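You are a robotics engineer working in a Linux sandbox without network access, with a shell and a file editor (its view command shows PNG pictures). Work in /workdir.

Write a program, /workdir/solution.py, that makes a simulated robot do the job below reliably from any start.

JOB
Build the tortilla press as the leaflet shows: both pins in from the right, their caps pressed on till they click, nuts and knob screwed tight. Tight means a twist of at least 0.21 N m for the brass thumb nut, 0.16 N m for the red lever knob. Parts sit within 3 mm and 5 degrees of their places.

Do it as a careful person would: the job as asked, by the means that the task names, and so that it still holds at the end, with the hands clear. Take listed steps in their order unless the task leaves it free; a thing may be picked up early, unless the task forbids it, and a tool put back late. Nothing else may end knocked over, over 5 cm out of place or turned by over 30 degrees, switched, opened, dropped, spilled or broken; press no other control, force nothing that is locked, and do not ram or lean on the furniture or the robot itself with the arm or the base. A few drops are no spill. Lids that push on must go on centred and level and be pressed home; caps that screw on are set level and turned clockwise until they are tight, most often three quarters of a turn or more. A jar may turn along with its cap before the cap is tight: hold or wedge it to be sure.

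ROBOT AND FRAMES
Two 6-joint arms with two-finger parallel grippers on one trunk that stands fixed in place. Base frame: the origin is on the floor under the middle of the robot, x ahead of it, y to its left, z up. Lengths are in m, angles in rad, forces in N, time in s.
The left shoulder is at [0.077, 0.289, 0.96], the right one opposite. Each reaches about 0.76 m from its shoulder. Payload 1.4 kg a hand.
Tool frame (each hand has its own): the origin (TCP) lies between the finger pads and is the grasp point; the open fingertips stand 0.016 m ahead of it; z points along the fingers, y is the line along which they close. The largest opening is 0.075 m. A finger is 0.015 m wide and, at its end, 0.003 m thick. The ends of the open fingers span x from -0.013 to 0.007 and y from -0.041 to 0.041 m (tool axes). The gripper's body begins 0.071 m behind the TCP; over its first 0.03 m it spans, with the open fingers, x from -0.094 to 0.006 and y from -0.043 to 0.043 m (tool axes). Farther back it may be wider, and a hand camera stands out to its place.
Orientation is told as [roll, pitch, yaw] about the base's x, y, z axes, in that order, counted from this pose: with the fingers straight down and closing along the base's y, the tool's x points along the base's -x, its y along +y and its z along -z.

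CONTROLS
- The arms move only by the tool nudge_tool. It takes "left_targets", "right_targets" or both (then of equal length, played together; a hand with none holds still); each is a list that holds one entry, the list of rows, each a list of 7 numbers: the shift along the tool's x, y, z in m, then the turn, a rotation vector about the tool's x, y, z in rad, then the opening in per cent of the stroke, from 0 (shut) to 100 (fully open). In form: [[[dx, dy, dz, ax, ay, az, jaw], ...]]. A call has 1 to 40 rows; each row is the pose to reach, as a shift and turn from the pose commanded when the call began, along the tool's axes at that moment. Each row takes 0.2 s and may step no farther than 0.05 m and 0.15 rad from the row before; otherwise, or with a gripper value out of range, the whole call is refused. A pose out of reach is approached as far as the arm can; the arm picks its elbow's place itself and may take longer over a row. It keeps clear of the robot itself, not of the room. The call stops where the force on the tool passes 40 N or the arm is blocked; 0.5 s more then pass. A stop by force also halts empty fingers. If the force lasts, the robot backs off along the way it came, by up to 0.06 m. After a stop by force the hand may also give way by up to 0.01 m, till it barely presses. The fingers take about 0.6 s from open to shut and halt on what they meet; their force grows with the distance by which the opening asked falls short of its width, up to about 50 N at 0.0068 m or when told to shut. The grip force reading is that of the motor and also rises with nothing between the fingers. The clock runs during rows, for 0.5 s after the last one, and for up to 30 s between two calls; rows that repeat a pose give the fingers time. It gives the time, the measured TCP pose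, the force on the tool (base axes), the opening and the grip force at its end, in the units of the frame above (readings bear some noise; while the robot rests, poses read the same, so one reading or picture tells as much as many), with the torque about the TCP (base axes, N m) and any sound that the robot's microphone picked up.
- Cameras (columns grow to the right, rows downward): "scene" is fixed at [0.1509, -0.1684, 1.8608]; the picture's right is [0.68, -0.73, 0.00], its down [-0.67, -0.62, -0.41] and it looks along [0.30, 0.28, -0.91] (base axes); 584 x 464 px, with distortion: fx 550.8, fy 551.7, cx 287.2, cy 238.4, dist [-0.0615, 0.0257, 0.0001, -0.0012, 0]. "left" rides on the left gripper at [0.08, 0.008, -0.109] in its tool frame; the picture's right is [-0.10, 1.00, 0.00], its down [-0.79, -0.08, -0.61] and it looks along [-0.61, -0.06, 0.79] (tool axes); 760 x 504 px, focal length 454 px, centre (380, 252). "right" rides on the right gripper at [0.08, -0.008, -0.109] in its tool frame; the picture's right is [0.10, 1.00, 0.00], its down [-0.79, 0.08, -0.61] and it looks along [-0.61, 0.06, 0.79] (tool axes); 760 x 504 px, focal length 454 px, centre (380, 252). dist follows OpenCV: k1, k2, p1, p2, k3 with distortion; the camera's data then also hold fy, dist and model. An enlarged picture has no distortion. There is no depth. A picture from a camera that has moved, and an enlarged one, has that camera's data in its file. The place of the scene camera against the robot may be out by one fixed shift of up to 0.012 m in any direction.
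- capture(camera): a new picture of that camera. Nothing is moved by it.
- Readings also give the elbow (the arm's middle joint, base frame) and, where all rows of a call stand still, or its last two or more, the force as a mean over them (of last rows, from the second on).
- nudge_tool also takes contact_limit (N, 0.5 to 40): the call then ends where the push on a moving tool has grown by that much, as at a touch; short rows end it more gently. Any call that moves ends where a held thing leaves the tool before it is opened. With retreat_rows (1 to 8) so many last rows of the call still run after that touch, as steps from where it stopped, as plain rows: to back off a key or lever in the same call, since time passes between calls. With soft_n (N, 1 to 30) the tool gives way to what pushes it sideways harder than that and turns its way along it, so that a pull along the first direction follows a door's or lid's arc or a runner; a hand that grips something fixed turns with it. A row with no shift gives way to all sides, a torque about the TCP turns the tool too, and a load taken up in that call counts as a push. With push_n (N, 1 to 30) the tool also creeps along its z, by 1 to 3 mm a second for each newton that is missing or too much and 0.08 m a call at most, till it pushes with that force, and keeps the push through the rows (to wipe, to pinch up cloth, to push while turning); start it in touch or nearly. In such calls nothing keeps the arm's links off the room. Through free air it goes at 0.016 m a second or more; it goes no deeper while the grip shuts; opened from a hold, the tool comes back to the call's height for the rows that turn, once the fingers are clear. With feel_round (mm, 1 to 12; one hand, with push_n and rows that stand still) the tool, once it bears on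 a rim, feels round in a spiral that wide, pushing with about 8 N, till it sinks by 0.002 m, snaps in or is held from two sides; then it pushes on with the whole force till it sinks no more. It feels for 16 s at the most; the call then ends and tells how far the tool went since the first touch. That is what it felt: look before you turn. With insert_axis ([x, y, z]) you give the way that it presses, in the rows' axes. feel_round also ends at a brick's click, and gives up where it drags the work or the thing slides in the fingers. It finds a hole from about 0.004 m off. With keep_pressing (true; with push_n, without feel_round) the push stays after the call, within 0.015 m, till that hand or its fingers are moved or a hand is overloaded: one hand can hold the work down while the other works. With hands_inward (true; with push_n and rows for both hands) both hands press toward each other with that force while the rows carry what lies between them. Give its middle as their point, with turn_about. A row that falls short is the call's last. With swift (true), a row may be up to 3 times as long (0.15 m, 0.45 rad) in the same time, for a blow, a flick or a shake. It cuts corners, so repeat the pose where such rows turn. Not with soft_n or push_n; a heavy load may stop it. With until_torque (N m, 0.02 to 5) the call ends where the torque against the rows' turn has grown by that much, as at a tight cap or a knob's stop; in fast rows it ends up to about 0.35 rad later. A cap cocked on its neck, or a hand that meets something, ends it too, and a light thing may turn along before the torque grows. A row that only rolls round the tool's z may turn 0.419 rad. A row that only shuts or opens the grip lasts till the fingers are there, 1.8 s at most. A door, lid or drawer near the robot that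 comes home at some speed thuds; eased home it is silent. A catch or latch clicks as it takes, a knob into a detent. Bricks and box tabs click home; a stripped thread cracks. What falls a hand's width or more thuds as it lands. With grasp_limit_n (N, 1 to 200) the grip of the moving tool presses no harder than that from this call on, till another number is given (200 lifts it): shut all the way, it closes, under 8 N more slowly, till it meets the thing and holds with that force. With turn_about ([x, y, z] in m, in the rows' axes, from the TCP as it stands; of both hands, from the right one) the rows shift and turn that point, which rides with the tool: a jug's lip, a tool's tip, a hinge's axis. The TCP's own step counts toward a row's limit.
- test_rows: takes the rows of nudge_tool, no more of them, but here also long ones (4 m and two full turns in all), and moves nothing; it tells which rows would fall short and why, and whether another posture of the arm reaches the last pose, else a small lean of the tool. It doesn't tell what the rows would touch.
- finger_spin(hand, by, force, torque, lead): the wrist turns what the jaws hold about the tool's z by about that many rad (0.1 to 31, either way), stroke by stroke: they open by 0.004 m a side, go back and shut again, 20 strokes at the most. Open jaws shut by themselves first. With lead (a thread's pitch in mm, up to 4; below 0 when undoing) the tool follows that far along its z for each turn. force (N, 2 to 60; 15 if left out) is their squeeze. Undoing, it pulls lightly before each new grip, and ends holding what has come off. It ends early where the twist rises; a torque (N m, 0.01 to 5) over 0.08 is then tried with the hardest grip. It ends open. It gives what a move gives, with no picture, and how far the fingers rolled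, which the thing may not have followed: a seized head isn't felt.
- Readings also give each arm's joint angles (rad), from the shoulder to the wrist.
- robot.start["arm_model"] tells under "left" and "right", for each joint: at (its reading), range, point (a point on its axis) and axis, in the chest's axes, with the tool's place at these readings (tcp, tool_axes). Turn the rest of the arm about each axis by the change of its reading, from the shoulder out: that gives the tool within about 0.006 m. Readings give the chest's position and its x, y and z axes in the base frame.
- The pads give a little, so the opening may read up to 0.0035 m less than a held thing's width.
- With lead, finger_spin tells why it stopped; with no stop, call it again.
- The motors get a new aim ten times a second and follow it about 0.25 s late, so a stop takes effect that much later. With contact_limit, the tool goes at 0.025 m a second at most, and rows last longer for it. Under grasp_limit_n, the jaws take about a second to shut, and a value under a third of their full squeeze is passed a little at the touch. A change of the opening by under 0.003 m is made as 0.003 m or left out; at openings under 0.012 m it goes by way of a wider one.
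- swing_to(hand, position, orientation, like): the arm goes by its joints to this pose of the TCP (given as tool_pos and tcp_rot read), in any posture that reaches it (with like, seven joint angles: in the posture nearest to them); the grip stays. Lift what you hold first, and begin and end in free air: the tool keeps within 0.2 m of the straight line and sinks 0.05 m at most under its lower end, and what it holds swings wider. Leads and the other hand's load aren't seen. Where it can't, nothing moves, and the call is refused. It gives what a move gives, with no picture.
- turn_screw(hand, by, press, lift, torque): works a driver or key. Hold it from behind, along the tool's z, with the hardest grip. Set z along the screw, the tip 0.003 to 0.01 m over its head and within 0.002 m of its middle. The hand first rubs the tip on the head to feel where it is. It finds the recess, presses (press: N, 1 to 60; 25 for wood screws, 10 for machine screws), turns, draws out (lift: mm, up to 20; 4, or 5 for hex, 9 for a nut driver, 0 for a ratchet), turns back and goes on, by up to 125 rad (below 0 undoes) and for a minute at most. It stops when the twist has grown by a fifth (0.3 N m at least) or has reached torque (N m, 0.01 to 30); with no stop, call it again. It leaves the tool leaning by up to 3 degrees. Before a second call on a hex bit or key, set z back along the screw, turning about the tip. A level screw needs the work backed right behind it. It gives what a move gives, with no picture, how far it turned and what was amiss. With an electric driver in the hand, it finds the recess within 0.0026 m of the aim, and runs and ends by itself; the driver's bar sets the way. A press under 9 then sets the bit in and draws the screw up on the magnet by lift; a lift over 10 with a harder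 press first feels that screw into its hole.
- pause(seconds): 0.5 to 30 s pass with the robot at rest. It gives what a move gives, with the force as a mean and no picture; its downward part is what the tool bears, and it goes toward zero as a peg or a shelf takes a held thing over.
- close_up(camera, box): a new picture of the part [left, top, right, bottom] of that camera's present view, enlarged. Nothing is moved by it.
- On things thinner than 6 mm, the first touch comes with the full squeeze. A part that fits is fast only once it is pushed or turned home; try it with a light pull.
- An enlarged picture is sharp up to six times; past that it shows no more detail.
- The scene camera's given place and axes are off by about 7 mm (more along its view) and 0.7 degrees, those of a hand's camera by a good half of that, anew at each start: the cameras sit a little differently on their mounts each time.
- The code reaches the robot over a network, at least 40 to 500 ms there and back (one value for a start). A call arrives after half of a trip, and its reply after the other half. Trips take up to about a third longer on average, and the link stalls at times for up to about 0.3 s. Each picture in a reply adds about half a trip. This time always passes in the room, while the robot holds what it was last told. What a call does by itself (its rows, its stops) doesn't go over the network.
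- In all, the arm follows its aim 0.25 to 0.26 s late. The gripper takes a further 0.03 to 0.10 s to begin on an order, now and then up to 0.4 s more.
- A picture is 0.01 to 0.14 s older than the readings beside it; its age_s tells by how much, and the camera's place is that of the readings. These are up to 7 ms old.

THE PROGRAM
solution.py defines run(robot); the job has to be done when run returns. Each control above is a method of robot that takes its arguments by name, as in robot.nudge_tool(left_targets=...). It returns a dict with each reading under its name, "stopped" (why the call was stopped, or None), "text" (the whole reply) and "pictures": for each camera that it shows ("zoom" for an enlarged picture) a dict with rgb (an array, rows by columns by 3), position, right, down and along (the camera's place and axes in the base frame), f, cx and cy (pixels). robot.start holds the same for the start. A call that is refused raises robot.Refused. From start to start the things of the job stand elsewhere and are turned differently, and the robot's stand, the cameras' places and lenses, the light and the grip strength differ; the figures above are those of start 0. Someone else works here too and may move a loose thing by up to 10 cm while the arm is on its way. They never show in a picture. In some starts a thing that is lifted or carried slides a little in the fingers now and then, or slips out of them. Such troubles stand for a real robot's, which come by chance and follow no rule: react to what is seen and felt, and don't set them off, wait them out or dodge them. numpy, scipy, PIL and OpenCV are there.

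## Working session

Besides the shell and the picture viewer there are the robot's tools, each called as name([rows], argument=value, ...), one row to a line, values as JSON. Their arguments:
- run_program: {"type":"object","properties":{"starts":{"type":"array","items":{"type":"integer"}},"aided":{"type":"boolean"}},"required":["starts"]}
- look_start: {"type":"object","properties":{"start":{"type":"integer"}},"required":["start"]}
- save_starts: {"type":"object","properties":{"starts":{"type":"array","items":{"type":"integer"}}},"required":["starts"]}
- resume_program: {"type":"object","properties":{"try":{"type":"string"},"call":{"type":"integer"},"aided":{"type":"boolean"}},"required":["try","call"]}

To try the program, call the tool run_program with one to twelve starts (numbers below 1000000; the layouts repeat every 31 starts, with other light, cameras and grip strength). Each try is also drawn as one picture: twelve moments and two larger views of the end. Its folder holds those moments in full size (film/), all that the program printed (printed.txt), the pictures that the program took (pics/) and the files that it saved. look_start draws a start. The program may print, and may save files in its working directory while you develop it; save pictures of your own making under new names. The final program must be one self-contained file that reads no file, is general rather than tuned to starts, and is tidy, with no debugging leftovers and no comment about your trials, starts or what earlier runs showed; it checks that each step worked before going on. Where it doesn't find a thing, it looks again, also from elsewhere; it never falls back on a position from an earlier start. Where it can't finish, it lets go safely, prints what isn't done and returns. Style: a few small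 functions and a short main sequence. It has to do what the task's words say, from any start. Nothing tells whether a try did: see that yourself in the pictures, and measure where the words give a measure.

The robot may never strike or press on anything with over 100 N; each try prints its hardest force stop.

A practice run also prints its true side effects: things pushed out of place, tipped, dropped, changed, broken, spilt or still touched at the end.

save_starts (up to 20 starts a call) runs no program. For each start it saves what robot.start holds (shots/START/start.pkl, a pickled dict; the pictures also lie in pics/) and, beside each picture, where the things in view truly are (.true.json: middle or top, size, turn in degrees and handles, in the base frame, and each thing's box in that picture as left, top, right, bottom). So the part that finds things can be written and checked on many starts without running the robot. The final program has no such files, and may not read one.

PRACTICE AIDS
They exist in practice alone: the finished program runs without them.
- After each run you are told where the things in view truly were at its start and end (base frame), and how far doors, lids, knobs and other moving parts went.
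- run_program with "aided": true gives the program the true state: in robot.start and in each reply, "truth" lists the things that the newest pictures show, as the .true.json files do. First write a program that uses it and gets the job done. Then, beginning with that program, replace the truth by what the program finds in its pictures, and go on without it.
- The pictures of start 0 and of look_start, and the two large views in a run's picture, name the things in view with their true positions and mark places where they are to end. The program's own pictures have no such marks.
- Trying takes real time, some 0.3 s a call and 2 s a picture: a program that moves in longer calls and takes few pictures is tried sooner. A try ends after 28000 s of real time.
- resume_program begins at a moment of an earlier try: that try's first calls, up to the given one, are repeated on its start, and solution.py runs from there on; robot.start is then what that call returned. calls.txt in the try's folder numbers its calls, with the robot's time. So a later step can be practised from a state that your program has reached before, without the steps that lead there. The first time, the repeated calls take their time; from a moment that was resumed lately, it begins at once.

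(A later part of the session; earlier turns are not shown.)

```bash
cd /workdir && cat src/a_geom.py src/b_kin.py src/c_shape.py src/d_parts.py
```

```text
"""Builds the tortilla press with two soft arms, guided by the cameras on their hands.

Models of the parts are fitted to the edges in each picture. One Kalman filter holds the poses of the
parts together with the errors of the arms and cameras. Grasps, regrasps and paths are planned on it.
"""
from itertools import product

import cv2
import numpy as np
from scipy.linalg import block_diag
from scipy.spatial import ConvexHull
from scipy.spatial.transform import Rotation

X, Y, Z = np.eye(3)
MM, DEG = .001, np.pi / 180
BOTH = (-1, 1)
TABLE, BOARD = .74, .748
RANDOM = np.random.default_rng(0)


class Trouble(Exception):
    """A step did not work out."""


# ---------------------------------------------------------------- poses

def norm(v):
    return np.linalg.norm(v, axis=-1)


def dot(a, b):
    return (a * b).sum(-1, keepdims=True)


def unit(v):
    return v / np.maximum(norm(v), 1e-12)[..., None]


def wrap(angle):
    return (angle + np.pi) % (2 * np.pi) - np.pi


def pose(shift=(0, 0, 0), turn=(0, 0, 0)):
    T = np.eye(4)
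    T[:3, :3] = cv2.Rodrigues(np.array(turn, float))[0]
    T[:3, 3] = shift
    return T


def frame(origin, y, z):
    """The pose at origin with this z axis and, as nearly as may be, this y axis."""
    z = unit(np.array(z, float))
    x = unit(np.cross(y, z))
    T = np.tile(np.eye(4), x.shape[:-1] + (1, 1))
    T[..., :3, :] = np.stack(np.broadcast_arrays(x, np.cross(z, x), z, origin), axis=-1)
    return T


def spin(axis, angles, about=(0, 0, 0)):
    """The turn about an axis through a point, for each of the angles."""
    K = np.zeros((4, 4))
    K[:3] = np.c_[np.cross(np.eye(3), axis), np.cross(about, axis)]
    angles = np.asarray(angles)[..., None, None]
    return np.eye(4) + np.sin(angles) * K + (1 - np.cos(angles)) * (K @ K)


def inv(T):
    return np.linalg.inv(T)


def place(T, points):
    points = np.asarray(points)
    return points @ T[..., :3, :3].swapaxes(-1, -2) + (T[..., None, :3, 3] if points.ndim > 1 else T[..., :3, 3])


def twist(T):
    return np.r_[T[:3, 3], Rotation.from_matrix(T[:3, :3]).as_rotvec()]


def nudged(T, change):
    return T @ pose(change[:3], change[3:])


def line(A, B, steps):
    return np.array([nudged(A, twist(inv(A) @ B) * k / steps) for k in range(1, steps + 1)])


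def adjoint(T):
    R = T[:3, :3]
    return np.block([[R, np.cross(np.eye(3), T[:3, 3]) @ R], [0 * R, R]])


def spread(shift, turn):
    """The covariance of a pose, from standard deviations in mm and degrees."""
    return np.diag(np.r_[np.broadcast_to(shift, 3) * MM, np.broadcast_to(turn, 3) * DEG] ** 2)


DOWN = frame([0, 0, 0], Y, -Z)


# ---------------------------------------------------------------- arm kinematics
# Joint angles count from the posture with the upper arm upright and the tool straight down.

SHOULDER = {"left": np.array([.06, .3, .96]), "right": np.array([.06, -.3, .96])}
MOUNT = {"left": pose([.08, .008, -.109], [-.49679, -.54725, 1.60224]),
         "right": pose([.08, -.008, -.109], [-.53427, -.48408, 1.41584])}
POINTS = np.array([[0, 0, 0], [.02, 0, 0], [.02, 0, .264], [.265, 0, .324], [.265, 0, .25], [.265, 0, .2147]])
AXES = np.array([Z, Y, Y, Y, X, Z])
LIMITS = np.array([[-2.5, 2.5], [-1.536, 2.059], [-1.08, 1.483], [-3.107, -.035], [-1.536, 1.536], [-2.059, 2.059]])
TOOL = pose([.221, 0, .0837]) @ DOWN
WRIST = place(inv(TOOL), POINTS[4])
MASSES = [0, 1.2, .9, .45, .4, .7]
CENTRES = np.array([[0, 0, 0], [.02, 0, .13], [.14, 0, .31], [.28, 0, .29], [.265, 0, .24], [.265, 0, .17]])
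STIFFNESS = np.array([370, 370, 370, 14, 14, 13.])
FRICTION = np.array([.7, 1.3, .7, 3, 3.5, 3.5]) * 1e-3


def links(side, q):
    """The motion of each of the six links away from the rest posture."""
    chain = [pose(SHOULDER[side])]
    for j in range(6):
        chain.append(chain[-1] @ spin(AXES[j], q[..., j], POINTS[j]))
    return chain[1:]


def tool_pose(side, q):
    return links(side, q)[5] @ TOOL


def joint_twists(side, q):
    """For each joint, how it moves the tool: shift at the base's origin, then turn."""
    chain = links(side, q)
    axes = np.stack([T[..., :3, :3] @ axis for T, axis in zip(chain, AXES)], axis=-2)
    points = np.stack([place(T, point) for T, point in zip(chain, POINTS)], axis=-2)
    return np.concatenate([np.cross(points, axes), axes], axis=-1)


def wrench(point, force):
    return np.concatenate(np.broadcast_arrays(force, np.cross(point, force)), axis=-1)


def own_torques(side, q):
    """The torque that the arm's own weight puts on each joint."""
    weights = [wrench(place(T, c), -9.81 * m * Z) for T, c, m in zip(links(side, q), CENTRES, MASSES)]
    return (joint_twists(side, q) * np.cumsum(weights[::-1], axis=0)[::-1]).sum(1)


def joints_for(side, T):
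    """The elbow-up joint angles for tool poses; those out of reach give a stretched elbow."""
    x, y, z = np.moveaxis(place(T, WRIST) - SHOULDER[side], -1, 0)
    q1 = np.arctan2(y, x)
    R = spin(Z, -q1) @ T @ DOWN
    pitch = np.arctan2(R[..., 0, 2], R[..., 2, 2])
    r, h = np.hypot(x, y) - .02 + .074 * np.sin(pitch), z + .074 * np.cos(pitch)
    upper, fore = .264, np.hypot(.245, .06)
    bend = np.arccos(np.clip((r * r + h * h - upper ** 2 - fore ** 2) / (2 * upper * fore), -1, 1))
    q2 = np.arctan2(r, h) - np.arctan2(fore * np.sin(bend), upper + fore * np.cos(bend))
    q3 = bend - np.arctan2(.245, .06)
    q5, q6 = -np.arcsin(np.clip(R[..., 1, 2], -1, 1)), np.arctan2(R[..., 1, 0], R[..., 1, 1])
    return np.stack([q1, q2, q3, wrap(pitch - q2 - q3), q5, q6], axis=-1)


def room(q):
    """How far the joints stay from the nearest limit."""
    return np.minimum(q - LIMITS[:, 0], LIMITS[:, 1] - q).min(-1)


# ---------------------------------------------------------------- shapes, their outlines and what they hide

class Shape:
    """Boxes (low, high, bevel), rods (axis, end, lengths, radii, bevel), other convex solids (corners),
    rims of holes or drawn rings (axis, middle, radius, facing) and plain edges (from, to), all in mm."""

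    def __init__(self, boxes=(), rods=(), hulls=(), rings=(), edges=(), grain=8):
        solids = [list(product(*zip(low, high))) for low, high, _ in boxes]
        solids += [rod_corners(*rod[:4]) for rod in rods] + list(hulls)
        solids = [ConvexHull(np.array(corners) * MM) for corners in solids]
        self.solids = [solid.points for solid in solids]
        self.planes = [np.unique(solid.equations.round(7), axis=0) for solid in solids]
        self.slack = [(.3 * part[-1] + .3) * MM for part in (*boxes, *rods)] + [-MM] * len(hulls)
        self.corners = np.concatenate(self.solids + [np.array(ends) * MM for ends in edges])
        self.middle = (self.corners.min(0) + self.corners.max(0)) / 2
        self.radius = norm(self.corners - self.middle).max()
        self.skin = np.concatenate([surface(solid, grain * MM) for solid in solids] or [self.corners])
        rows = [row for box in boxes for row in box_edges(*box)] + [row for rod in rods for row in rod_edges(*rod)]
        rows += [circle(k, middle, r, [facing, 0], [facing, 0]) for k, middle, r, facing in rings]
        rows += [flank(*np.array(ends), 0, 0, 1) for ends in edges]
        if rows:
            self.at, self.along, self.n1, self.n2, self.bevel, self.flank = map(np.concatenate, zip(*rows))
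            self.weight = np.concatenate([np.full(len(row[0]), len(row[0]) ** -.7) for row in rows])

    def outline(self, eye):
        """Points, directions and weights of the edges that show to the eye; short edges tell the most."""
        view = unit(eye - self.at)
        faces = (dot(self.n1, view) > .04).astype(int) + (dot(self.n2, view) > .04)
        across, out = unit(np.cross(self.along, view)), unit(self.n1 + self.n2)
        way = np.where(faces == 2, out, across * np.sign(dot(across, out)))
        keep = (faces == 1) | (faces == 2) & (abs(dot(self.n1, self.n2) - .75) > .249)
        toward, (slope, rest) = np.cross(across, self.along), np.split(self.n1[:, :2], 2, axis=1)
        share = -slope * dot(self.along, view) / (dot(toward, view) + 1e-9)
        rim = slope * self.along + share * toward + np.sqrt(abs(rest ** 2 - share ** 2)) * self.flank * across
        keep = np.where(self.flank, abs(share) < rest, keep)[:, 0]
        at, along = self.at + np.where(self.flank, rim, way) * self.bevel, np.where(self.flank, np.cross(rim, view), self.along)
        return at[keep], along[keep], self.weight[keep]

    def hides(self, points, eye):
        """Which of the points lie behind this shape."""
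        hidden = np.zeros(len(points), bool)
        for planes, slack in zip(self.planes, self.slack):
            a = planes[:, :3] @ points.T + planes[:, 3:] + slack
            b = planes[:, :3] @ eye[:, None] + planes[:, 3:] + slack
            t = a / (a - b + 1e-12)
            hidden |= np.where(a > b, t, 0).max(0, initial=0) < np.where(a < b, t, 1).min(0, initial=1)
        return hidden

    def distance(self, points):
        """About how far each point lies outside the shape."""
        return np.min([(planes[:, :3] @ points.T + planes[:, 3:]).max(0) for planes in self.planes], axis=0)


def surface(solid, step):
    points = []
    for corners in solid.points[solid.simplices]:
        n = int(norm(corners - np.roll(corners, 1, 0)).max() / step * 1.5) + 1
        shares = np.array([(i, j, n - i - j) for i in range(n + 1) for j in range(n + 1 - i)]) / n
        points.append(shares @ corners)
    points = np.concatenate([solid.points, *points])
    return points[np.unique(np.round(points / step), axis=0, return_index=True)[1]]


def rod_corners(k, end, lengths, radii):
    profile = np.outer(np.r_[0, lengths], np.eye(3)[k]) + np.outer(radii, np.eye(3)[k - 1])
    return place(spin(np.eye(3)[k], np.arange(16) * np.pi / 8), profile).reshape(-1, 3) + end


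def stations(low, high, step=3):
    n = max(3, round((high - low) / step))
    return low + (np.arange(n) + .5) * (high - low) / n


def edge_row(at, along, n1, n2, bevel, side=0):
    """Points on the axis of an edge's rounding, and the faces that meet there."""
    vectors = [np.broadcast_to(v, at.shape) for v in (along, n1, n2)]
    return [at * MM, *vectors, np.ones((len(at), 1)) * bevel * MM, np.full((len(at), 1), side)]


def flank(a, b, first, last, side):
    """One side of the outline of a cone between two points, with its first and last radius."""
    slope, rest = normal = unit(np.array([first - last, norm(b - a)]))
    shares = stations(0, norm(b - a) / rest, 1.5)[:, None] * rest / norm(b - a)
    radii = (first + (last - first) * shares) / rest
    return edge_row(a + (b - a) * shares - unit(b - a) * slope * radii, unit(b - a), [*normal, 0], X, radii, side)


def box_edges(low, high, bevel):
    ends = np.array([low, high], float) + [[bevel], [-bevel]]
    for k, a, b in np.ndindex(3, 2, 2):
        along, u, v = np.roll(np.eye(3), -k, axis=0)
        at = np.outer(stations(*ends[:, k]), along) + ends[a] * u + ends[b] * v
        yield edge_row(at, along, u * (2 * a - 1), v * (2 * b - 1), bevel)


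def circle(k, middle, r, first, second, bevel=0):
    """A round edge between two faces, whose normals are given along the axis and away from it."""
    axis, u, v = np.roll(np.eye(3), -k, axis=0)
    angles = stations(0, 2 * np.pi, min(3 / r, .2))
    radial = np.outer(np.cos(angles), u) + np.outer(np.sin(angles), v)
    n1, n2 = (along * axis + away * radial for along, away in (first, second))
    return edge_row(middle + radial * r - (n1 + n2) / (1 + dot(n1, n2)) * bevel, np.cross(axis, radial), n1, n2, bevel)


def rod_edges(k, end, lengths, radii, bevel):
    lengths, radii = np.broadcast_arrays(np.r_[0, lengths], radii)
    middles = end + np.outer(lengths, np.eye(3)[k])
    normals = unit(np.r_[[[-1, 0]], np.c_[-np.diff(radii), np.diff(lengths)], [[1, 0]]])
    return ([circle(k, *corner, bevel) for corner in zip(middles, radii, normals, normals[1:])]
            + [flank(*cone, side) for cone in zip(middles, middles[1:], radii, radii[1:]) for side in BOTH])


def finger(s):
    tip, waist, root = ([(6.5, 0, z), (6.5, s * thick, z), (front, 0, z), (front, s * thick / 2, z)]
                        for z, front, thick in ((15, -5.5, 1.9), (-13.5, -30, 6.5), (-52, -65, 22)))
    shape = Shape(hulls=[tip + waist, waist + root, list(product((-96, 7), (0, s * 22), (-72, -52)))], grain=6)
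    shape.skin = shape.skin[RANDOM.random(len(shape.skin)) < .035 / norm(shape.skin - TIP * Z + 1e-9) - .1]
    return shape


def finger_edges(s):
    back = [(6.36, s * 1.89, 13), (6.52, s * 6.46, -13.46), (6.88, s * 22.13, -51.69)]
    return Shape(edges=[back[:2], back[1:], [(-6.12, s * -.85, 13.07), (-51.03, s * 1.78, -36.92)]])


TIP = .015
FINGER, FINGER_EDGES = ({s: make(s) for s in BOTH} for make in (finger, finger_edges))
PALM = Shape([((-96, -48, -90), (7, 48, -71), 0)], [(2, (-44, 0, -200), 112, 31, 0)], grain=18)
LENS = Shape([((64, -24, -126), (96, 24, -93), 0)], grain=14,
             hulls=[[*product((-20,), (-12, 12), (-175, -135)), *product((80,), (-18, 18), (-130, -108))]])
LIMBS = {1: Shape(rods=[(2, (20, 0, -30), 335, 48, 0)], grain=35),
         2: Shape(hulls=[[*rod_corners(0, (-20, 0, 264), 40, 46), *rod_corners(0, (265, 0, 324), 40, 42)]], grain=35),
         3: Shape([((230, -42, 215), (305, 42, 360), 0)], grain=30)}


def hand_solids(T, width):
    return [(LENS, T), (PALM, T)] + [(FINGER[s], T @ pose(s * width / 2 * Y)) for s in BOTH]


def arm_solids(side, q, width):
    chain = links(side, q)
    return hand_solids(chain[5] @ TOOL, width) + [(shape, chain[j]) for j, shape in LIMBS.items()]


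# ---------------------------------------------------------------- the parts
# Sizes in mm. Each part goes into its place along its own -z; on the press, x points to the hinge, y to the left.

class Kind:
    def __init__(self, shape, paint, mass=0., sites=(), rests=(np.eye(4),), entry=0, lead=(0, 0, 0), turns=1,
                 two_ways=False):
        """A site is a point to grip, the axis to close along, the width there and an extra cost. The entry is how far from its
        place the part first meets its mate, and the lead where. It looks the same in so many turns about z."""
        self.shape, self.paint, self.mass, self.rests = shape, np.array(paint), mass, rests
        self.entry, self.lead, self.is_round = entry * MM, np.array(lead) * MM, turns == ROUND
        self.two_ways = two_ways
        self.likes = spin(Z, np.arange(turns) * 2 * np.pi / turns)
        cloud = RANDOM.uniform(shape.corners.min(0), shape.corners.max(0), (6000, 3))
        inside = cloud[shape.distance(cloud) < 0]
        self.centre = inside.mean(0) * [not self.is_round, not self.is_round, 1]
        self.core = inside[shape.distance(inside) < -.0015][:40]
        self.grasps = [grasp for site in sites for grasp in grasps_at(self, *site)]


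class Grasp:
    def __init__(self, tool, width, cost):
        self.tool, self.width, self.cost = tool, width, cost
        self.opening = min(width + .016, .075)


def grasps_at(kind, point, axis, width, cost=0):
    """Tool poses in the part's frame, for each lean of the fingers and each depth of their bite."""
    site = frame(np.array(point) * MM, axis, Z)
    patch = place(site, list(product(np.linspace(-.012, .012, 9) * (not kind.is_round), [0], np.linspace(-.012, .012, 25))))
    patch = patch[kind.shape.distance(patch + axis * (width / 2 - 2) * MM) < 0]
    for lean, flip, bite in product(range(15, 150, 15) if kind.is_round else range(-60, 75, 15), (0, np.pi), (0, 4, 7, 11, 15)):
        tool = site @ spin(Y, lean * DEG) @ spin(Z, flip) @ DOWN @ pose((bite * MM - TIP) * Z)
        x, _, z = place(inv(tool), patch).T
        touch = np.mean((z < TIP - MM) & (x < .0055) & (x > .9 * (z - TIP) - .0045))
        hand = np.concatenate([place(T, shape.skin) for shape, T in hand_solids(tool, (width + 8) * MM)])
        if touch > .12 and kind.shape.distance(hand).min() > .0015:
            yield Grasp(tool, width * MM, cost + .12 / touch + 4 * norm(site[:2, 3] - kind.centre[:2]))


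def lying(height, tilt=90):
    return pose([0, 0, height * MM], Y * tilt * DEG)


def pin(length, mass):
    shape = Shape(rods=[(2, (0, 0, 0), 15.8, 9.3, .6), (2, (0, 0, -length), (4, length + 1), (2.3, 3.9, 3.9), 0)])
    return Kind(shape, STEEL, mass, [((0, 0, 8), Y, 18.6)], [lying(9.3, 90 - 5.4 / length / DEG)],
                length, (0, 0, -length), ROUND, True)


ROUND = 24
DARK, LIGHT, STEEL, RED, BRASS = (.55, .42), (.47, .8), (.1, .12), (1.35, .18), (.35, 1.4)
BASE = Kind(Shape(
    [((-132, -85, 0), (111.8, 85, 30.3), 2), ((107.4, -63, 29), (114.9, 63, 41.8), .5),
     ((83.2, 62, 29), (114.9, 85, 54), .5), ((83.2, -85, 29), (114.9, -62, 54), .5)],
    [(2, (-110, 68 * s, 29), 34.5, 3.9, 0) for s in BOTH],
    rings=[(1, (95, y * s, 42.1), 4.6, out * s) for s in BOTH for y, out in ((85, 1), (62, -1))]
    + [(2, (-110, 68 * s, 64.2), 3, 1) for s in BOTH] + [(2, (0, 0, 30.3), 70, 1)]), DARK)
PLATE = Kind(Shape(
    [((-79.5, -80, 0), (80.1, 80, 22), 1.5), ((-75.1, -20, 19), (65.4, 20, 39.8), 1.5),
     ((77, -61.1, 2.7), (88, 61.1, 20.7), .3)],
    [(1, (95, -61.1, 12.1), 122.2, 11.5, .3)] + [(2, (x, 0, 39), 12.2, 3.85, 0) for x in (12.1, 40.1)],
    rings=[(1, (95, 61.1 * s, 12.1), 4.4, s) for s in BOTH] + [(2, (x, 0, 52.2), 2.8, 1) for x in (12.1, 40.1)]),
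    DARK, .45, [((8, 0, 31), Y, 40), ((26.1, 0, 47), X, 35.7, 5)], entry=23, lead=(95, 0, 0))
BLOCK = Kind(Shape([((-27, -18, 0), (27, 18, 21.7), .5)], rings=[(2, (14 * s, 0, 21.7), 4.7, 1) for s in BOTH]),
             LIGHT, .03, [((0, 0, 11), Y, 36), ((0, 0, 11), X, 54)], entry=12.4, turns=2)
FORK = Kind(Shape(
    [((-20, -85, 0), (20, 85, 12), .5), ((4.7, -17, 11), (17.8, 17, 61.8), .5),
     ((-17.8, 15.8, 11), (17.8, 30, 93.2), .5), ((-17.8, -30, 11), (17.8, -15.8, 93.2), .5)],
    rings=[(1, (0, y * s, 75.5), 4.6, out * s) for s in BOTH for y, out in ((30, 1), (15.8, -1))]
    + [(2, (0, 68 * s, 12), 4.7, 1) for s in BOTH]),
    LIGHT, .12, [((0, 0, 80), Y, 60)] + [((0, 23 * s, 80), X, 35.6) for s in BOTH], entry=34, two_ways=True)
LEVER = Kind(Shape(
    [((7.8, -14.8, -12.1), (249.6, 14.8, 12.1), 1.5)],
    [(1, (0, -14.8, 0), 29.6, 12.9, .3), (2, (228.7, 0, 11), 14.5, 3.9, 0)],
    rings=[(1, (0, 14.8 * s, 0), 4.5, s) for s in BOTH] + [(2, (228.7, 0, 26.2), 3, 1)]),
    DARK, .12, [((x, 0, 0), Y, 29.6) for x in (120, 85, 155)], [pose(Z * .0125)], entry=31, two_ways=True)
LONG_PIN, SHORT_PIN = pin(184.7, .1), pin(74.5, .06)
CAP = Kind(Shape(rods=[(2, (0, 0, 0), (19.1, 22.1), (9, 9, 5.9), 0)], rings=[(2, (0, 0, 0), 4.2, -1)]),
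           RED, .005, [((0, 0, 11), Y, 18)], [lying(9), np.eye(4)], entry=14.6, turns=ROUND, two_ways=True)
NUT = Kind(Shape(rods=[(2, (0, 0, 0), 9, 8.9, .3), (2, (0, 0, 8), 12.2, 13.8, .3)],
                 rings=[(2, (0, 0, 20.2), 4.2, 1), (2, (0, 0, 0), 4.2, -1)]),
           BRASS, .05, [((0, 0, 14), Y, 27.4)], [np.eye(4), lying(13.4), lying(20.2, 180)], entry=22, turns=ROUND)
KNOB = Kind(Shape(rods=[(2, (0, 0, 0), 17, 10, .3), (2, (0, 0, 15), (6, 20, 26), (10, 17, 17, 11), 0)],
                  rings=[(2, (0, 0, 0), 4.2, -1)]),
            RED, .03, [((0, 0, 27), Y, 34)], [lying(18.8, 95), np.eye(4)], entry=14, turns=ROUND)

CRADLES = {kind: Shape(rods=[(2, (0, 0, low), high - low, 9, 0)])
           for kind, low, high in ((LONG_PIN, -170, 0), (SHORT_PIN, -65, 0), (CAP, 4, 16))}
```

```bash
cd /workdir && cat src/e_view.py src/f_arm.py
```

```text
# ---------------------------------------------------------------- pictures

class View:
    size, f, centre = np.array([760, 504]), 453.5, np.array([380, 252])

    def __init__(self, camera):
        self.camera = camera

    def project(self, points):
        return points[..., :2] / np.maximum(points[..., 2:], .01) * self.f + self.centre

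    def inside(self, pixels):
        return ((pixels > 3) & (pixels < self.size - 4)).all(-1)


class Picture(View):
    BINS = 8

    def __init__(self, data, camera):
        self.rgb, self.f, self.centre = data["rgb"], data["f"], np.array([data["cx"], data["cy"]])
        self.size, self.camera, self.maps = np.array(self.rgb.shape[1::-1]), camera, {}
        self.soft = cv2.GaussianBlur(self.rgb.astype(np.float32) + 30, (0, 0), .8)
        self.free, self.blockers = np.ones(self.size[::-1] + 2, np.uint8), []

    def blank(self, solids, margin):
        """Strikes out the places where these solids show, so that nothing else is found there."""
        self.blockers += solids
        for shape, T in solids:
            for corners in shape.solids:
                points = place(inv(self.camera) @ T, corners)
                if points[:, 2].min() > .01:
                    rim = cv2.convexHull(np.int32(self.project(points) + 1.5))
                    cv2.fillConvexPoly(self.free, rim, 0)
                    cv2.polylines(self.free, [rim], True, 0, margin)

    def index(self, pixels):
        at = np.clip(pixels + 1.5, 0, self.size + 1).astype(int)
        return at[..., 1], at[..., 0]

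    def edge_maps(self, blur):
        """For each direction, how near an edge of that direction is, less what is usual thereabouts."""
        if 0 not in self.maps:
            gx, gy = (cv2.Sobel(np.log(self.soft), cv2.CV_32F, dx, 1 - dx, scale=1 / 8) for dx in (1, 0))
            xx, yy, xy = (cv2.GaussianBlur((a * b).sum(2), (0, 0), 1) for a, b in ((gx, gx), (gy, gy), (gx, gy)))
            power, angle = np.hypot(xx - yy, 2 * xy), np.arctan2(2 * xy, xx - yy)
            power = 120 * power / (power + .035 ** 2)
            self.ridges = np.argwhere((power > 40) & ((power == cv2.dilate(power, np.ones((1, 3)))) | (power == cv2.dilate(power, np.ones((3, 1))))))
            self.angle = cv2.phase(*(cv2.GaussianBlur(a, (0, 0), 2) for a in (xx - yy, 2 * xy))) / 2
            self.maps[0] = [np.uint8(power * np.maximum(np.cos(angle - k * 2 * np.pi / self.BINS), 0) ** 3)
                            for k in range(self.BINS)]
        if blur not in self.maps:
            disc = cv2.getStructuringElement(cv2.MORPH_ELLIPSE, (2 * (blur // 2) + 1,) * 2)
            near = [cv2.GaussianBlur(cv2.dilate(m, disc), (0, 0), blur / 2) for m in self.maps[0]]
            self.maps[blur] = np.array([np.pad(np.int8(m) - np.int8(cv2.blur(m, (41, 41)) // 2), 1) for m in near])
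        return self.maps[blur]

    def edge_score(self, pixels, tangents, blur):
        k = np.round(np.arctan2(tangents[..., 0], -tangents[..., 1]) * self.BINS / np.pi).astype(int) % self.BINS
        return self.edge_maps(blur)[(k, *self.index(pixels))] * np.float32(1 / 120)

    def edges_on_levels(self, heights):
        """Random points of the picture's edges, and the headings there, were they to lie at these heights."""
        self.edge_maps(2)
        ridges = self.ridges[self.free[self.index(self.ridges[:, ::-1])] > 0]
        rows, columns = ridges[RANDOM.integers(0, len(ridges), len(heights))].T
        angles, ends = self.angle[rows, columns], []
        for k in (0, 1):
            rays = np.c_[(np.c_[columns - k * np.sin(angles), rows + k * np.cos(angles)] - self.centre) / self.f, 1 + 0 * rows] @ self.camera[:3, :3].T
            ends.append(self.camera[:2, 3] + rays[:, :2] * ((heights - self.camera[2, 3]) / np.minimum(rays[:, 2], -.01))[:, None])
        return ends[0], np.arctan2(*(ends[1] - ends[0]).T[::-1])

    def paint_score(self, pixels, paint):
        """How well the colours at these pixels agree with a paint (logs of red over green and green over blue)."""
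        if tuple(paint) not in self.maps:
            tint = -np.diff(np.log(np.maximum(self.soft - 22, 1)), axis=2)
            miss = norm(tint - np.clip(tint @ paint / (paint @ paint), .55, 1.3)[..., None] * paint)
            self.maps[tuple(paint)] = np.pad(np.uint8(255 * np.exp(-.5 * (miss / (.1 + .07 * norm(paint))) ** 2)), 1)
        return (self.maps[tuple(paint)] * self.free)[self.index(pixels)].mean(-1) / 255

    def edges_near(self, pixels, normals, reach=5):
        """Offsets along each normal, and the weight of the edge found there, if any."""
        steps = np.arange(-reach - 1.5, reach + 2, .5)
        profile = 0
        for k in (-1.5, 0, 1.5):
            at = (pixels + k * normals[:, ::-1] * [1, -1])[:, None] + normals[:, None] * steps[:, None]
            profile += cv2.remap(self.soft, np.float32(at), None, cv2.INTER_CUBIC, borderMode=cv2.BORDER_REPLICATE) / 3
        slope = norm(profile[:, 2:] - profile[:, :-2])
        a, b, c = slope[:, :-2], slope[:, 1:-1], slope[:, 2:]
        peak = (b > a) & (b >= c)
        offsets = steps[2:-2] + np.where(peak, .25 * (c - a) / np.maximum(2 * b - a - c, 1e-9), 0)
        contrast = b / profile[:, 2:-2].mean(2)
        return offsets, peak * contrast ** 2 / (contrast ** 2 + .04 ** 2)


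def unhidden(points, eye, solids):
    """Which points the eye sees past the solids, each a shape and its pose."""
    free = np.ones(len(points), bool)
    for shape, T in solids:
        to_middle = place(T, shape.middle) - eye
        near = free & (norm(np.cross(unit(points - eye), to_middle)) < shape.radius)
        if near.any():
            free[near] = ~shape.hides(place(inv(T), points[near]), place(inv(T), eye))
    return free


class Edges:
    """The visible edges of a shape in a picture, and how they move with a change of its pose."""

    def __init__(self, picture, shape, T, solids):
        eye, seen = picture.camera[:3, 3], inv(picture.camera) @ T
        at, along, weights = shape.outline(place(inv(T), eye))
        p = place(seen, at)
        tangents = (picture.project(place(seen, at + along * 1e-4)) - picture.project(p)) * 1e4
        keep = picture.inside(picture.project(p)) & (p[:, 2] > .03) & (norm(tangents) * p[:, 2] > .25 * picture.f)
        keep[keep] = unhidden(place(T, at[keep]), eye, [(shape, T), *solids])
        self.at, p, self.tangents, self.weights = at[keep], p[keep], unit(tangents[keep]), weights[keep]
        self.pixels, self.normals, self.scale = picture.project(p), self.tangents[:, ::-1] * [1, -1], picture.f / p[:, 2]
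        rates = ((self.normals @ np.eye(2, 3) - np.outer((self.normals * p[:, :2]).sum(1) / p[:, 2], Z))
                 * self.scale[:, None]) @ seen[:3, :3]
        self.rates = np.c_[rates, np.cross(self.at, rates)]
        self.seen, self.shown = seen, self.weights.sum() / weights[~shape.hides(at, place(inv(T), eye))].sum().clip(.1)


def sample(weights, count):
    return np.searchsorted(np.cumsum(weights), (np.arange(count) + .5) / count * weights.sum())


def swarm(score, members, blurs, elite=40):
    """Breeds the members toward a better score, on ever sharper edge maps."""
    least = members.std(0) * .015
    for blur in blurs:
        best = members[np.argsort(-score(members, blur))[:elite]]
        steps = (best[RANDOM.integers(0, elite, 700)] - best[RANDOM.integers(0, elite, 700)]) * .45
        members = np.r_[best, best[RANDOM.integers(0, elite, 700)] + steps + RANDOM.normal(size=steps.shape) * least]
    return members[0]


def rough_fit(picture, edges, prior):
    """The change of pose, drawn from the prior, that best lays the edges on those of the picture."""
    pick = sample(edges.weights, 220)
    root = np.linalg.cholesky(prior + np.eye(6) * 1e-12)
    at = edges.at[pick]
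    moves = np.array([np.broadcast_to(axis, at.shape) for axis in np.eye(3)] + [np.cross(axis, at) for axis in np.eye(3)])
    p = place(edges.seen, at)
    flow = (picture.project(p + 1e-4 * moves @ edges.seen[:3, :3].T) - edges.pixels[pick]) * 1e4
    flow = np.float32(root.T @ flow.reshape(6, -1))
    doubt = np.sqrt(np.mean(np.sum((edges.rates[pick] @ root) ** 2, axis=1)))

    def score(members, blur):
        pixels = np.float32(edges.pixels[pick]) + (np.float32(members) @ flow).reshape(len(members), -1, 2)
        return picture.edge_score(pixels, edges.tangents[pick], blur).mean(1) - .003 * (members ** 2).sum(1)

    blurs = [blur for blur in (14, 8, 8, 4, 4) if blur < 2 * doubt] + [2, 2]
    return root @ swarm(score, RANDOM.normal(size=(500 * len(blurs), 6)), blurs)


class Fit:
    """A shape fitted to a picture, starting from a pose and the covariance of that pose."""

    def __init__(self, picture, shape, T, prior, solids):
        self.change, self.share, self.merit, self.pose, self.good = np.zeros(6), 0., 0., T, False
        weight = inv(prior + np.eye(6) * 1e-12)
        for width in (None, 2, 1.3, 1):
            edges = Edges(picture, shape, nudged(T, self.change), solids)
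            self.count = len(edges.at)
            if self.count < 20:
                return
            if width is None:
                self.change = rough_fit(picture, edges, prior)
            else:
                self.refine(picture, edges, weight, width)
        self.scores = picture.edge_score(edges.pixels, edges.tangents, 2)
        self.pose, self.edges, self.merit = nudged(T, self.change), edges, np.average(self.scores, weights=edges.weights)
        self.good = self.share > .55 and self.merit > .33

    def refine(self, picture, edges, weight, width):
        offsets, strengths = picture.edges_near(edges.pixels, edges.normals)
        width = width * np.maximum(1, edges.scale[:, None] * .3 * MM)
        trust = min(.25, 40 / len(offsets)) / (.4 ** 2 + (edges.scale * .2 * MM) ** 2)
        step = np.zeros(6)
        for _ in range(6):
            likely = strengths * np.exp(-.5 * ((offsets - (edges.rates @ step)[:, None]) / width) ** 2)
            total = likely.sum(1) + 1e-9
            found, matched = (likely * offsets).sum(1) / total, total / (total + .25)
            weighted = edges.rates.T * matched * trust
            self.info = weighted @ edges.rates
            self.pull = weighted @ found + self.info @ self.change
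            step = np.linalg.solve(self.info + weight, self.pull) - self.change
        self.change = self.change + step
        self.share = matched.mean()


def candidates(picture, kind, rest, allowed):
    """Poses on the table at which the part's top edges and colour best agree with the picture."""
    to_camera = inv(picture.camera)
    rest = pose(-place(rest, kind.shape.middle) * [1, 1, 0] + Z * (BOARD - .002)) @ rest
    eye = place(inv(rest), Z * 9)
    at, along, weights = kind.shape.outline(eye)
    seen = ~kind.shape.hides(at, eye) & (abs(along @ rest[2, :3]) < .9)
    at, along = place(rest, at[seen]), along[seen] @ rest[:3, :3].T
    pick = np.unique(sample(weights[seen], 90))
    core = place(rest, kind.core[:12])
    points = np.float32(np.r_[at[pick], at[pick] + along[pick] * MM, core])

    def poses(members):
        T = spin(Z, members[:, 2])
        T[:, :2, 3] = members[:, :2]
        return T

    def score(members, blur):
        first, second, inner = np.split(picture.project(place(np.float32(to_camera @ poses(members)), points)),
                                        [len(pick), 2 * len(pick)], axis=1)
        return picture.edge_score(first, second - first, blur).mean(1) + .25 * picture.paint_score(inner, kind.paint)

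    k = RANDOM.integers(0, len(at), 120000)
    spots, headings = picture.edges_on_levels(at[k, 2])
    turns = headings - np.arctan2(along[k, 1], along[k, 0]) + np.pi * (k % 2)
    members = np.c_[spots - (spin(Z, turns) @ np.c_[at[k], 0 * k, ][..., None])[:, :2, 0], turns]
    members = members[allowed(members[:, :2])]
    members = members[picture.paint_score(picture.project(place(to_camera @ poses(members), core[:6])), kind.paint) > .15][:10000]
    steps = np.array([.004, .004, .004 / kind.shape.radius])
    for blur, kept in ((8, 50), (4, 30), (4, 15), (4, 8), (2, 4), (2, 3)):
        if len(members):
            best = distinct(members[np.argsort(-score(members, blur))], steps * 3, kept)
            moves = spin(Z, best[:, 2])[:, :3, :3] @ (RANDOM.normal(size=(60, *best.shape)) * steps * blur / 8)[..., None]
            moves[:20] = np.stack([np.cos(best[:, 2]), np.sin(best[:, 2]), 0 * best[:, 2]], 1)[..., None] * RANDOM.normal(size=(20, len(best), 1, 1)) * kind.shape.radius / 4
            moves[:5, :, 2] = np.pi
            members = np.r_[best, best + [0, 0, np.pi], (best + moves[..., 0]).reshape(-1, 3)]
    return poses(members[:3]) @ rest


def distinct(ranked, apart, count):
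    best = []
    while len(ranked) and len(best) < count:
        best.append(ranked[0])
        ranked = ranked[(abs(wrap(ranked - ranked[0])) > apart).any(1)]
    return np.array(best)


# ---------------------------------------------------------------- what is believed about parts and arms

class Belief:
    """The covariance of a Kalman filter, whose members keep their own means."""

    def __init__(self):
        self.cov, self.members = np.zeros((0, 0)), []

    def add(self, member, cov):
        first = len(self.cov)
        self.cov = block_diag(self.cov, cov)
        self.members.append(member)
        return slice(first, len(self.cov))

    def fade(self, slot, keep, cov):
        self.cov[slot] *= keep
        self.cov[:, slot] *= keep
        self.cov[slot, slot] += cov

    def update(self, rates, info, pull):
        cross = self.cov @ rates.T
        gain = cross @ inv(np.eye(len(info)) + info @ rates @ cross)
        self.cov -= gain @ info @ cross.T
        self.cov = (self.cov + self.cov.T) / 2
        for member in self.members:
            member.correct((gain @ pull)[member.slot])


class Thing:
    """Something with a pose, counted from its parent (a part or a hand) or else from the robot's base."""

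    def __init__(self, belief, name, kind=None):
        self.belief, self.name, self.kind = belief, name, kind
        self.parent, self.local, self.sure, self.last, self.not_at = None, None, False, None, []
        self.slot, self.cradled = belief.add(self, np.zeros((6, 6))), kind in CRADLES

    @property
    def pose(self):
        return self.parent.pose @ self.local if self.parent else self.local

    @property
    def known(self):
        return self.local is not None and (not self.parent or self.parent.known)

    @property
    def middle(self):
        return place(self.pose, self.kind.shape.middle)

    def rates(self):
        rates = self.parent.rates() if self.parent else np.zeros((6, len(self.belief.cov)))
        rates[:, self.slot] += adjoint(self.pose)
        return rates

    def correct(self, change):
        if self.local is not None:
            self.local = nudged(self.local, change)

    def attach(self, parent, T, cov=np.zeros((6, 6))):
        self.parent, self.local = parent, inv(parent.pose) @ T if parent else T
        self.belief.fade(self.slot, 0, cov)

    def lose(self):
        self.last, self.parent, self.local, self.sure = self.middle, None, None, False

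    def doubt(self, shift, turn, axes=None):
        self.belief.fade(self.slot, 1, part_spread(self.kind, self.pose, shift, turn, axes))


def part_spread(kind, T, shift, turn, axes=None):
    """Doubt about a part's pose, given in some axes (or the base's, at its middle), in the part's own axes."""
    A = adjoint(inv(T) @ (pose(place(T, kind.shape.middle)) if axes is None else axes))
    A[5] *= not kind.is_round
    return A @ spread(shift, turn) @ A.T


class Arm:
    """Each joint truly stands off its reading by an offset, a flex under torque, backlash and a changing rest."""
    known = True
    ERRORS = np.array([[0, -8, 0, 0, 0, 0], [0, 1, .1, 7, 6, 6], [1, 0, 0, 1.2, 1.7, .7], [0] * 6]) * 1e-3
    DOUBTS = np.array([[22, 14, 10, 28, 28, 55], [.5, .4, .6, 3, 5, 3], [.7, .3, .3, 1.5, 1.5, 1], [1.2, 1.2, 1.5, 3, 3, 3]]) * 1e-3

    def __init__(self, robot, side, belief):
        self.robot, self.side, self.belief = robot, side, belief
        self.errors, self.slot = self.ERRORS.copy(), belief.add(self, np.diag(self.DOUBTS.ravel() ** 2))
        self.q, self.way, self.trim, self.push, self.outside = None, *np.zeros((4, 6))
        self.held, self.grasp, self.carrying = None, None, False
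        self.read(robot.start)
        self.command, self.adrift, self.jaw = tool_pose(side, self.q), True, self.width
        self.camera = Thing(belief, "camera")
        self.camera.attach(self, self.pose @ MOUNT[side], spread([2.8, 2.8, 3.8], .25))

    def read(self, reply):
        T = pose(reply[self.side + "_tool_pos"], Rotation.from_euler("xyz", reply[self.side + "_tcp_rot"]).as_rotvec())
        q = joints_for(self.side, T @ DOWN)
        if self.q is not None:
            keep = np.exp(-norm(q - self.q) / .25)
            self.errors[3] *= keep
            self.belief.fade(slice(self.slot.stop - 6, self.slot.stop), keep, np.diag(self.DOUBTS[3] ** 2) * (1 - keep ** 2))
        self.q, self.width, self.reply = q, reply[self.side + "_grip_width"], reply
        self.factors = self.error_factors(q, self.outside)
        self.correct(np.zeros(24))

    def error_factors(self, q, outside):
        torques = own_torques(self.side, q) + outside
        return np.array([np.ones(6), torques, np.clip(torques / .1 - self.way, -1, 1), np.ones(6)])

    def correct(self, change):
        self.errors += change.reshape(4, 6)
        self.joints = self.q + (self.errors * self.factors).sum(0)
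        self.pose = tool_pose(self.side, self.joints)

    def rates(self):
        rates = np.zeros((6, len(self.belief.cov)))
        rates[:, self.slot] = np.tile(joint_twists(self.side, self.joints).T, 4) * self.factors.ravel()
        return rates

    def room(self, T):
        return room(joints_for(self.side, T) - self.errors[0])

    def solids(self):
        return arm_solids(self.side, self.joints, self.width)

    def picture(self, focus=None):
        """A new picture, enlarged round a point if that is far off."""
        depth = place(inv(self.camera.pose), focus) if focus is not None else np.zeros(3)
        if depth[2] < .19:
            return Picture(self.robot.capture(camera=self.side)["pictures"][self.side], self.camera.pose)
        half = View.centre * max(.15 / depth[2], .25)
        middle = np.clip(View.centre + View.f * depth[:2] / depth[2], half, View.size - half)
        box = np.r_[middle - half, middle + half].round().astype(int).tolist()
        return Picture(self.robot.close_up(camera=self.side, box=box)["pictures"]["zoom"], self.camera.pose)

    def aims(self, path, push):
        """The commands that bring the soft joints truly along a path, under the load and a growing push."""
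        aims = []
        for k, (before, q) in enumerate(zip([self.joints, *path], path), 1):
            load = -(self.push + (push - self.push) * k / len(path))
            if self.carrying:
                centre = place(tool_pose(self.side, q) @ self.held.local, self.held.kind.centre)
                load = load + wrench(centre, -9.81 * self.held.kind.mass * Z)
            self.way = np.where(abs(q - before) > 7e-4, np.sign(q - before), self.way)
            self.outside = joint_twists(self.side, q) @ load
            reading = q - (self.errors * self.error_factors(q, self.outside)).sum(0)
            aims.append(reading - self.outside / STIFFNESS + FRICTION * self.way + self.trim)
        self.push = push
        return tool_pose(self.side, np.array(aims))

    def follow(self, path, jaw=None, push=np.zeros(6), rest=1, **stops):
        """Goes along a path of joint angles, one a row; jaw is the opening at its end, or for each row."""
        aims = self.aims(path, push)
        jaws = np.broadcast_to(self.jaw if jaw is None else jaw, len(aims))
        rows = []
        for before, aim, self.jaw in zip([self.command, *aims], aims, jaws):
            step = twist(inv(before) @ aim)
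            rows += [(T, self.jaw) for T in line(before, aim, int(max(norm(step[:3]) / .045, norm(step[3:]) / .14)) + 1)]
        rows += rows[-1:] * rest
        while rows:
            now, rows = rows[:40], rows[40:]
            targets = [[*twist(inv(self.command) @ T).tolist(), float(np.clip(jaw / .00075, 0, 100))] for T, jaw in now]
            self.read(self.robot.nudge_tool(**{self.side + "_targets": [targets]}, **stops))
            self.command = now[-1][0]
            if self.reply["stopped"]:
                self.command, self.adrift = tool_pose(self.side, self.q), True
                return False
        return True

    def move(self, T, speed=.02, **how):
        """Goes straight to a pose, at so many metres a row."""
        step = twist(inv(self.pose) @ T)
        steps = int(max(norm(step[:3]) / speed, norm(step[3:]) / (5 * speed))) + 1
        return self.follow(joints_for(self.side, line(self.pose, T, steps)), **how)

    def miss(self, T, point=(0, 0, .01)):
        """How far a point of the tool is from where it is in a pose, with a share for the turn."""
        return norm(place(self.pose, point) - place(T, point)) + .03 * norm(twist(inv(T) @ self.pose)[3:])

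    def settle(self, T, within, point=(0, 0, .01)):
        """Goes to a pose in free air and trims the command till a point of the tool has truly got there."""
        for k in range(5):
            if k:
                self.trim = np.clip(self.trim + .8 * (joints_for(self.side, T) - self.joints), -.06, .06)
            if not self.move(T) or self.miss(T, point) < within:
                break

    def grip(self, jaw, force=200):
        self.follow([self.joints], jaw, self.push, rest=3, grasp_limit_n=force)

    def anchor(self):
        """In free air, makes the commanded pose known again."""
        T = self.command @ DOWN
        self.read(self.robot.swing_to(hand=self.side, position=T[:3, 3].tolist(), like=list(self.reply[self.side + "_joint angles"]),
                                      orientation=Rotation.from_matrix(T[:3, :3]).as_euler("xyz").tolist()))
        self.adrift = False
```

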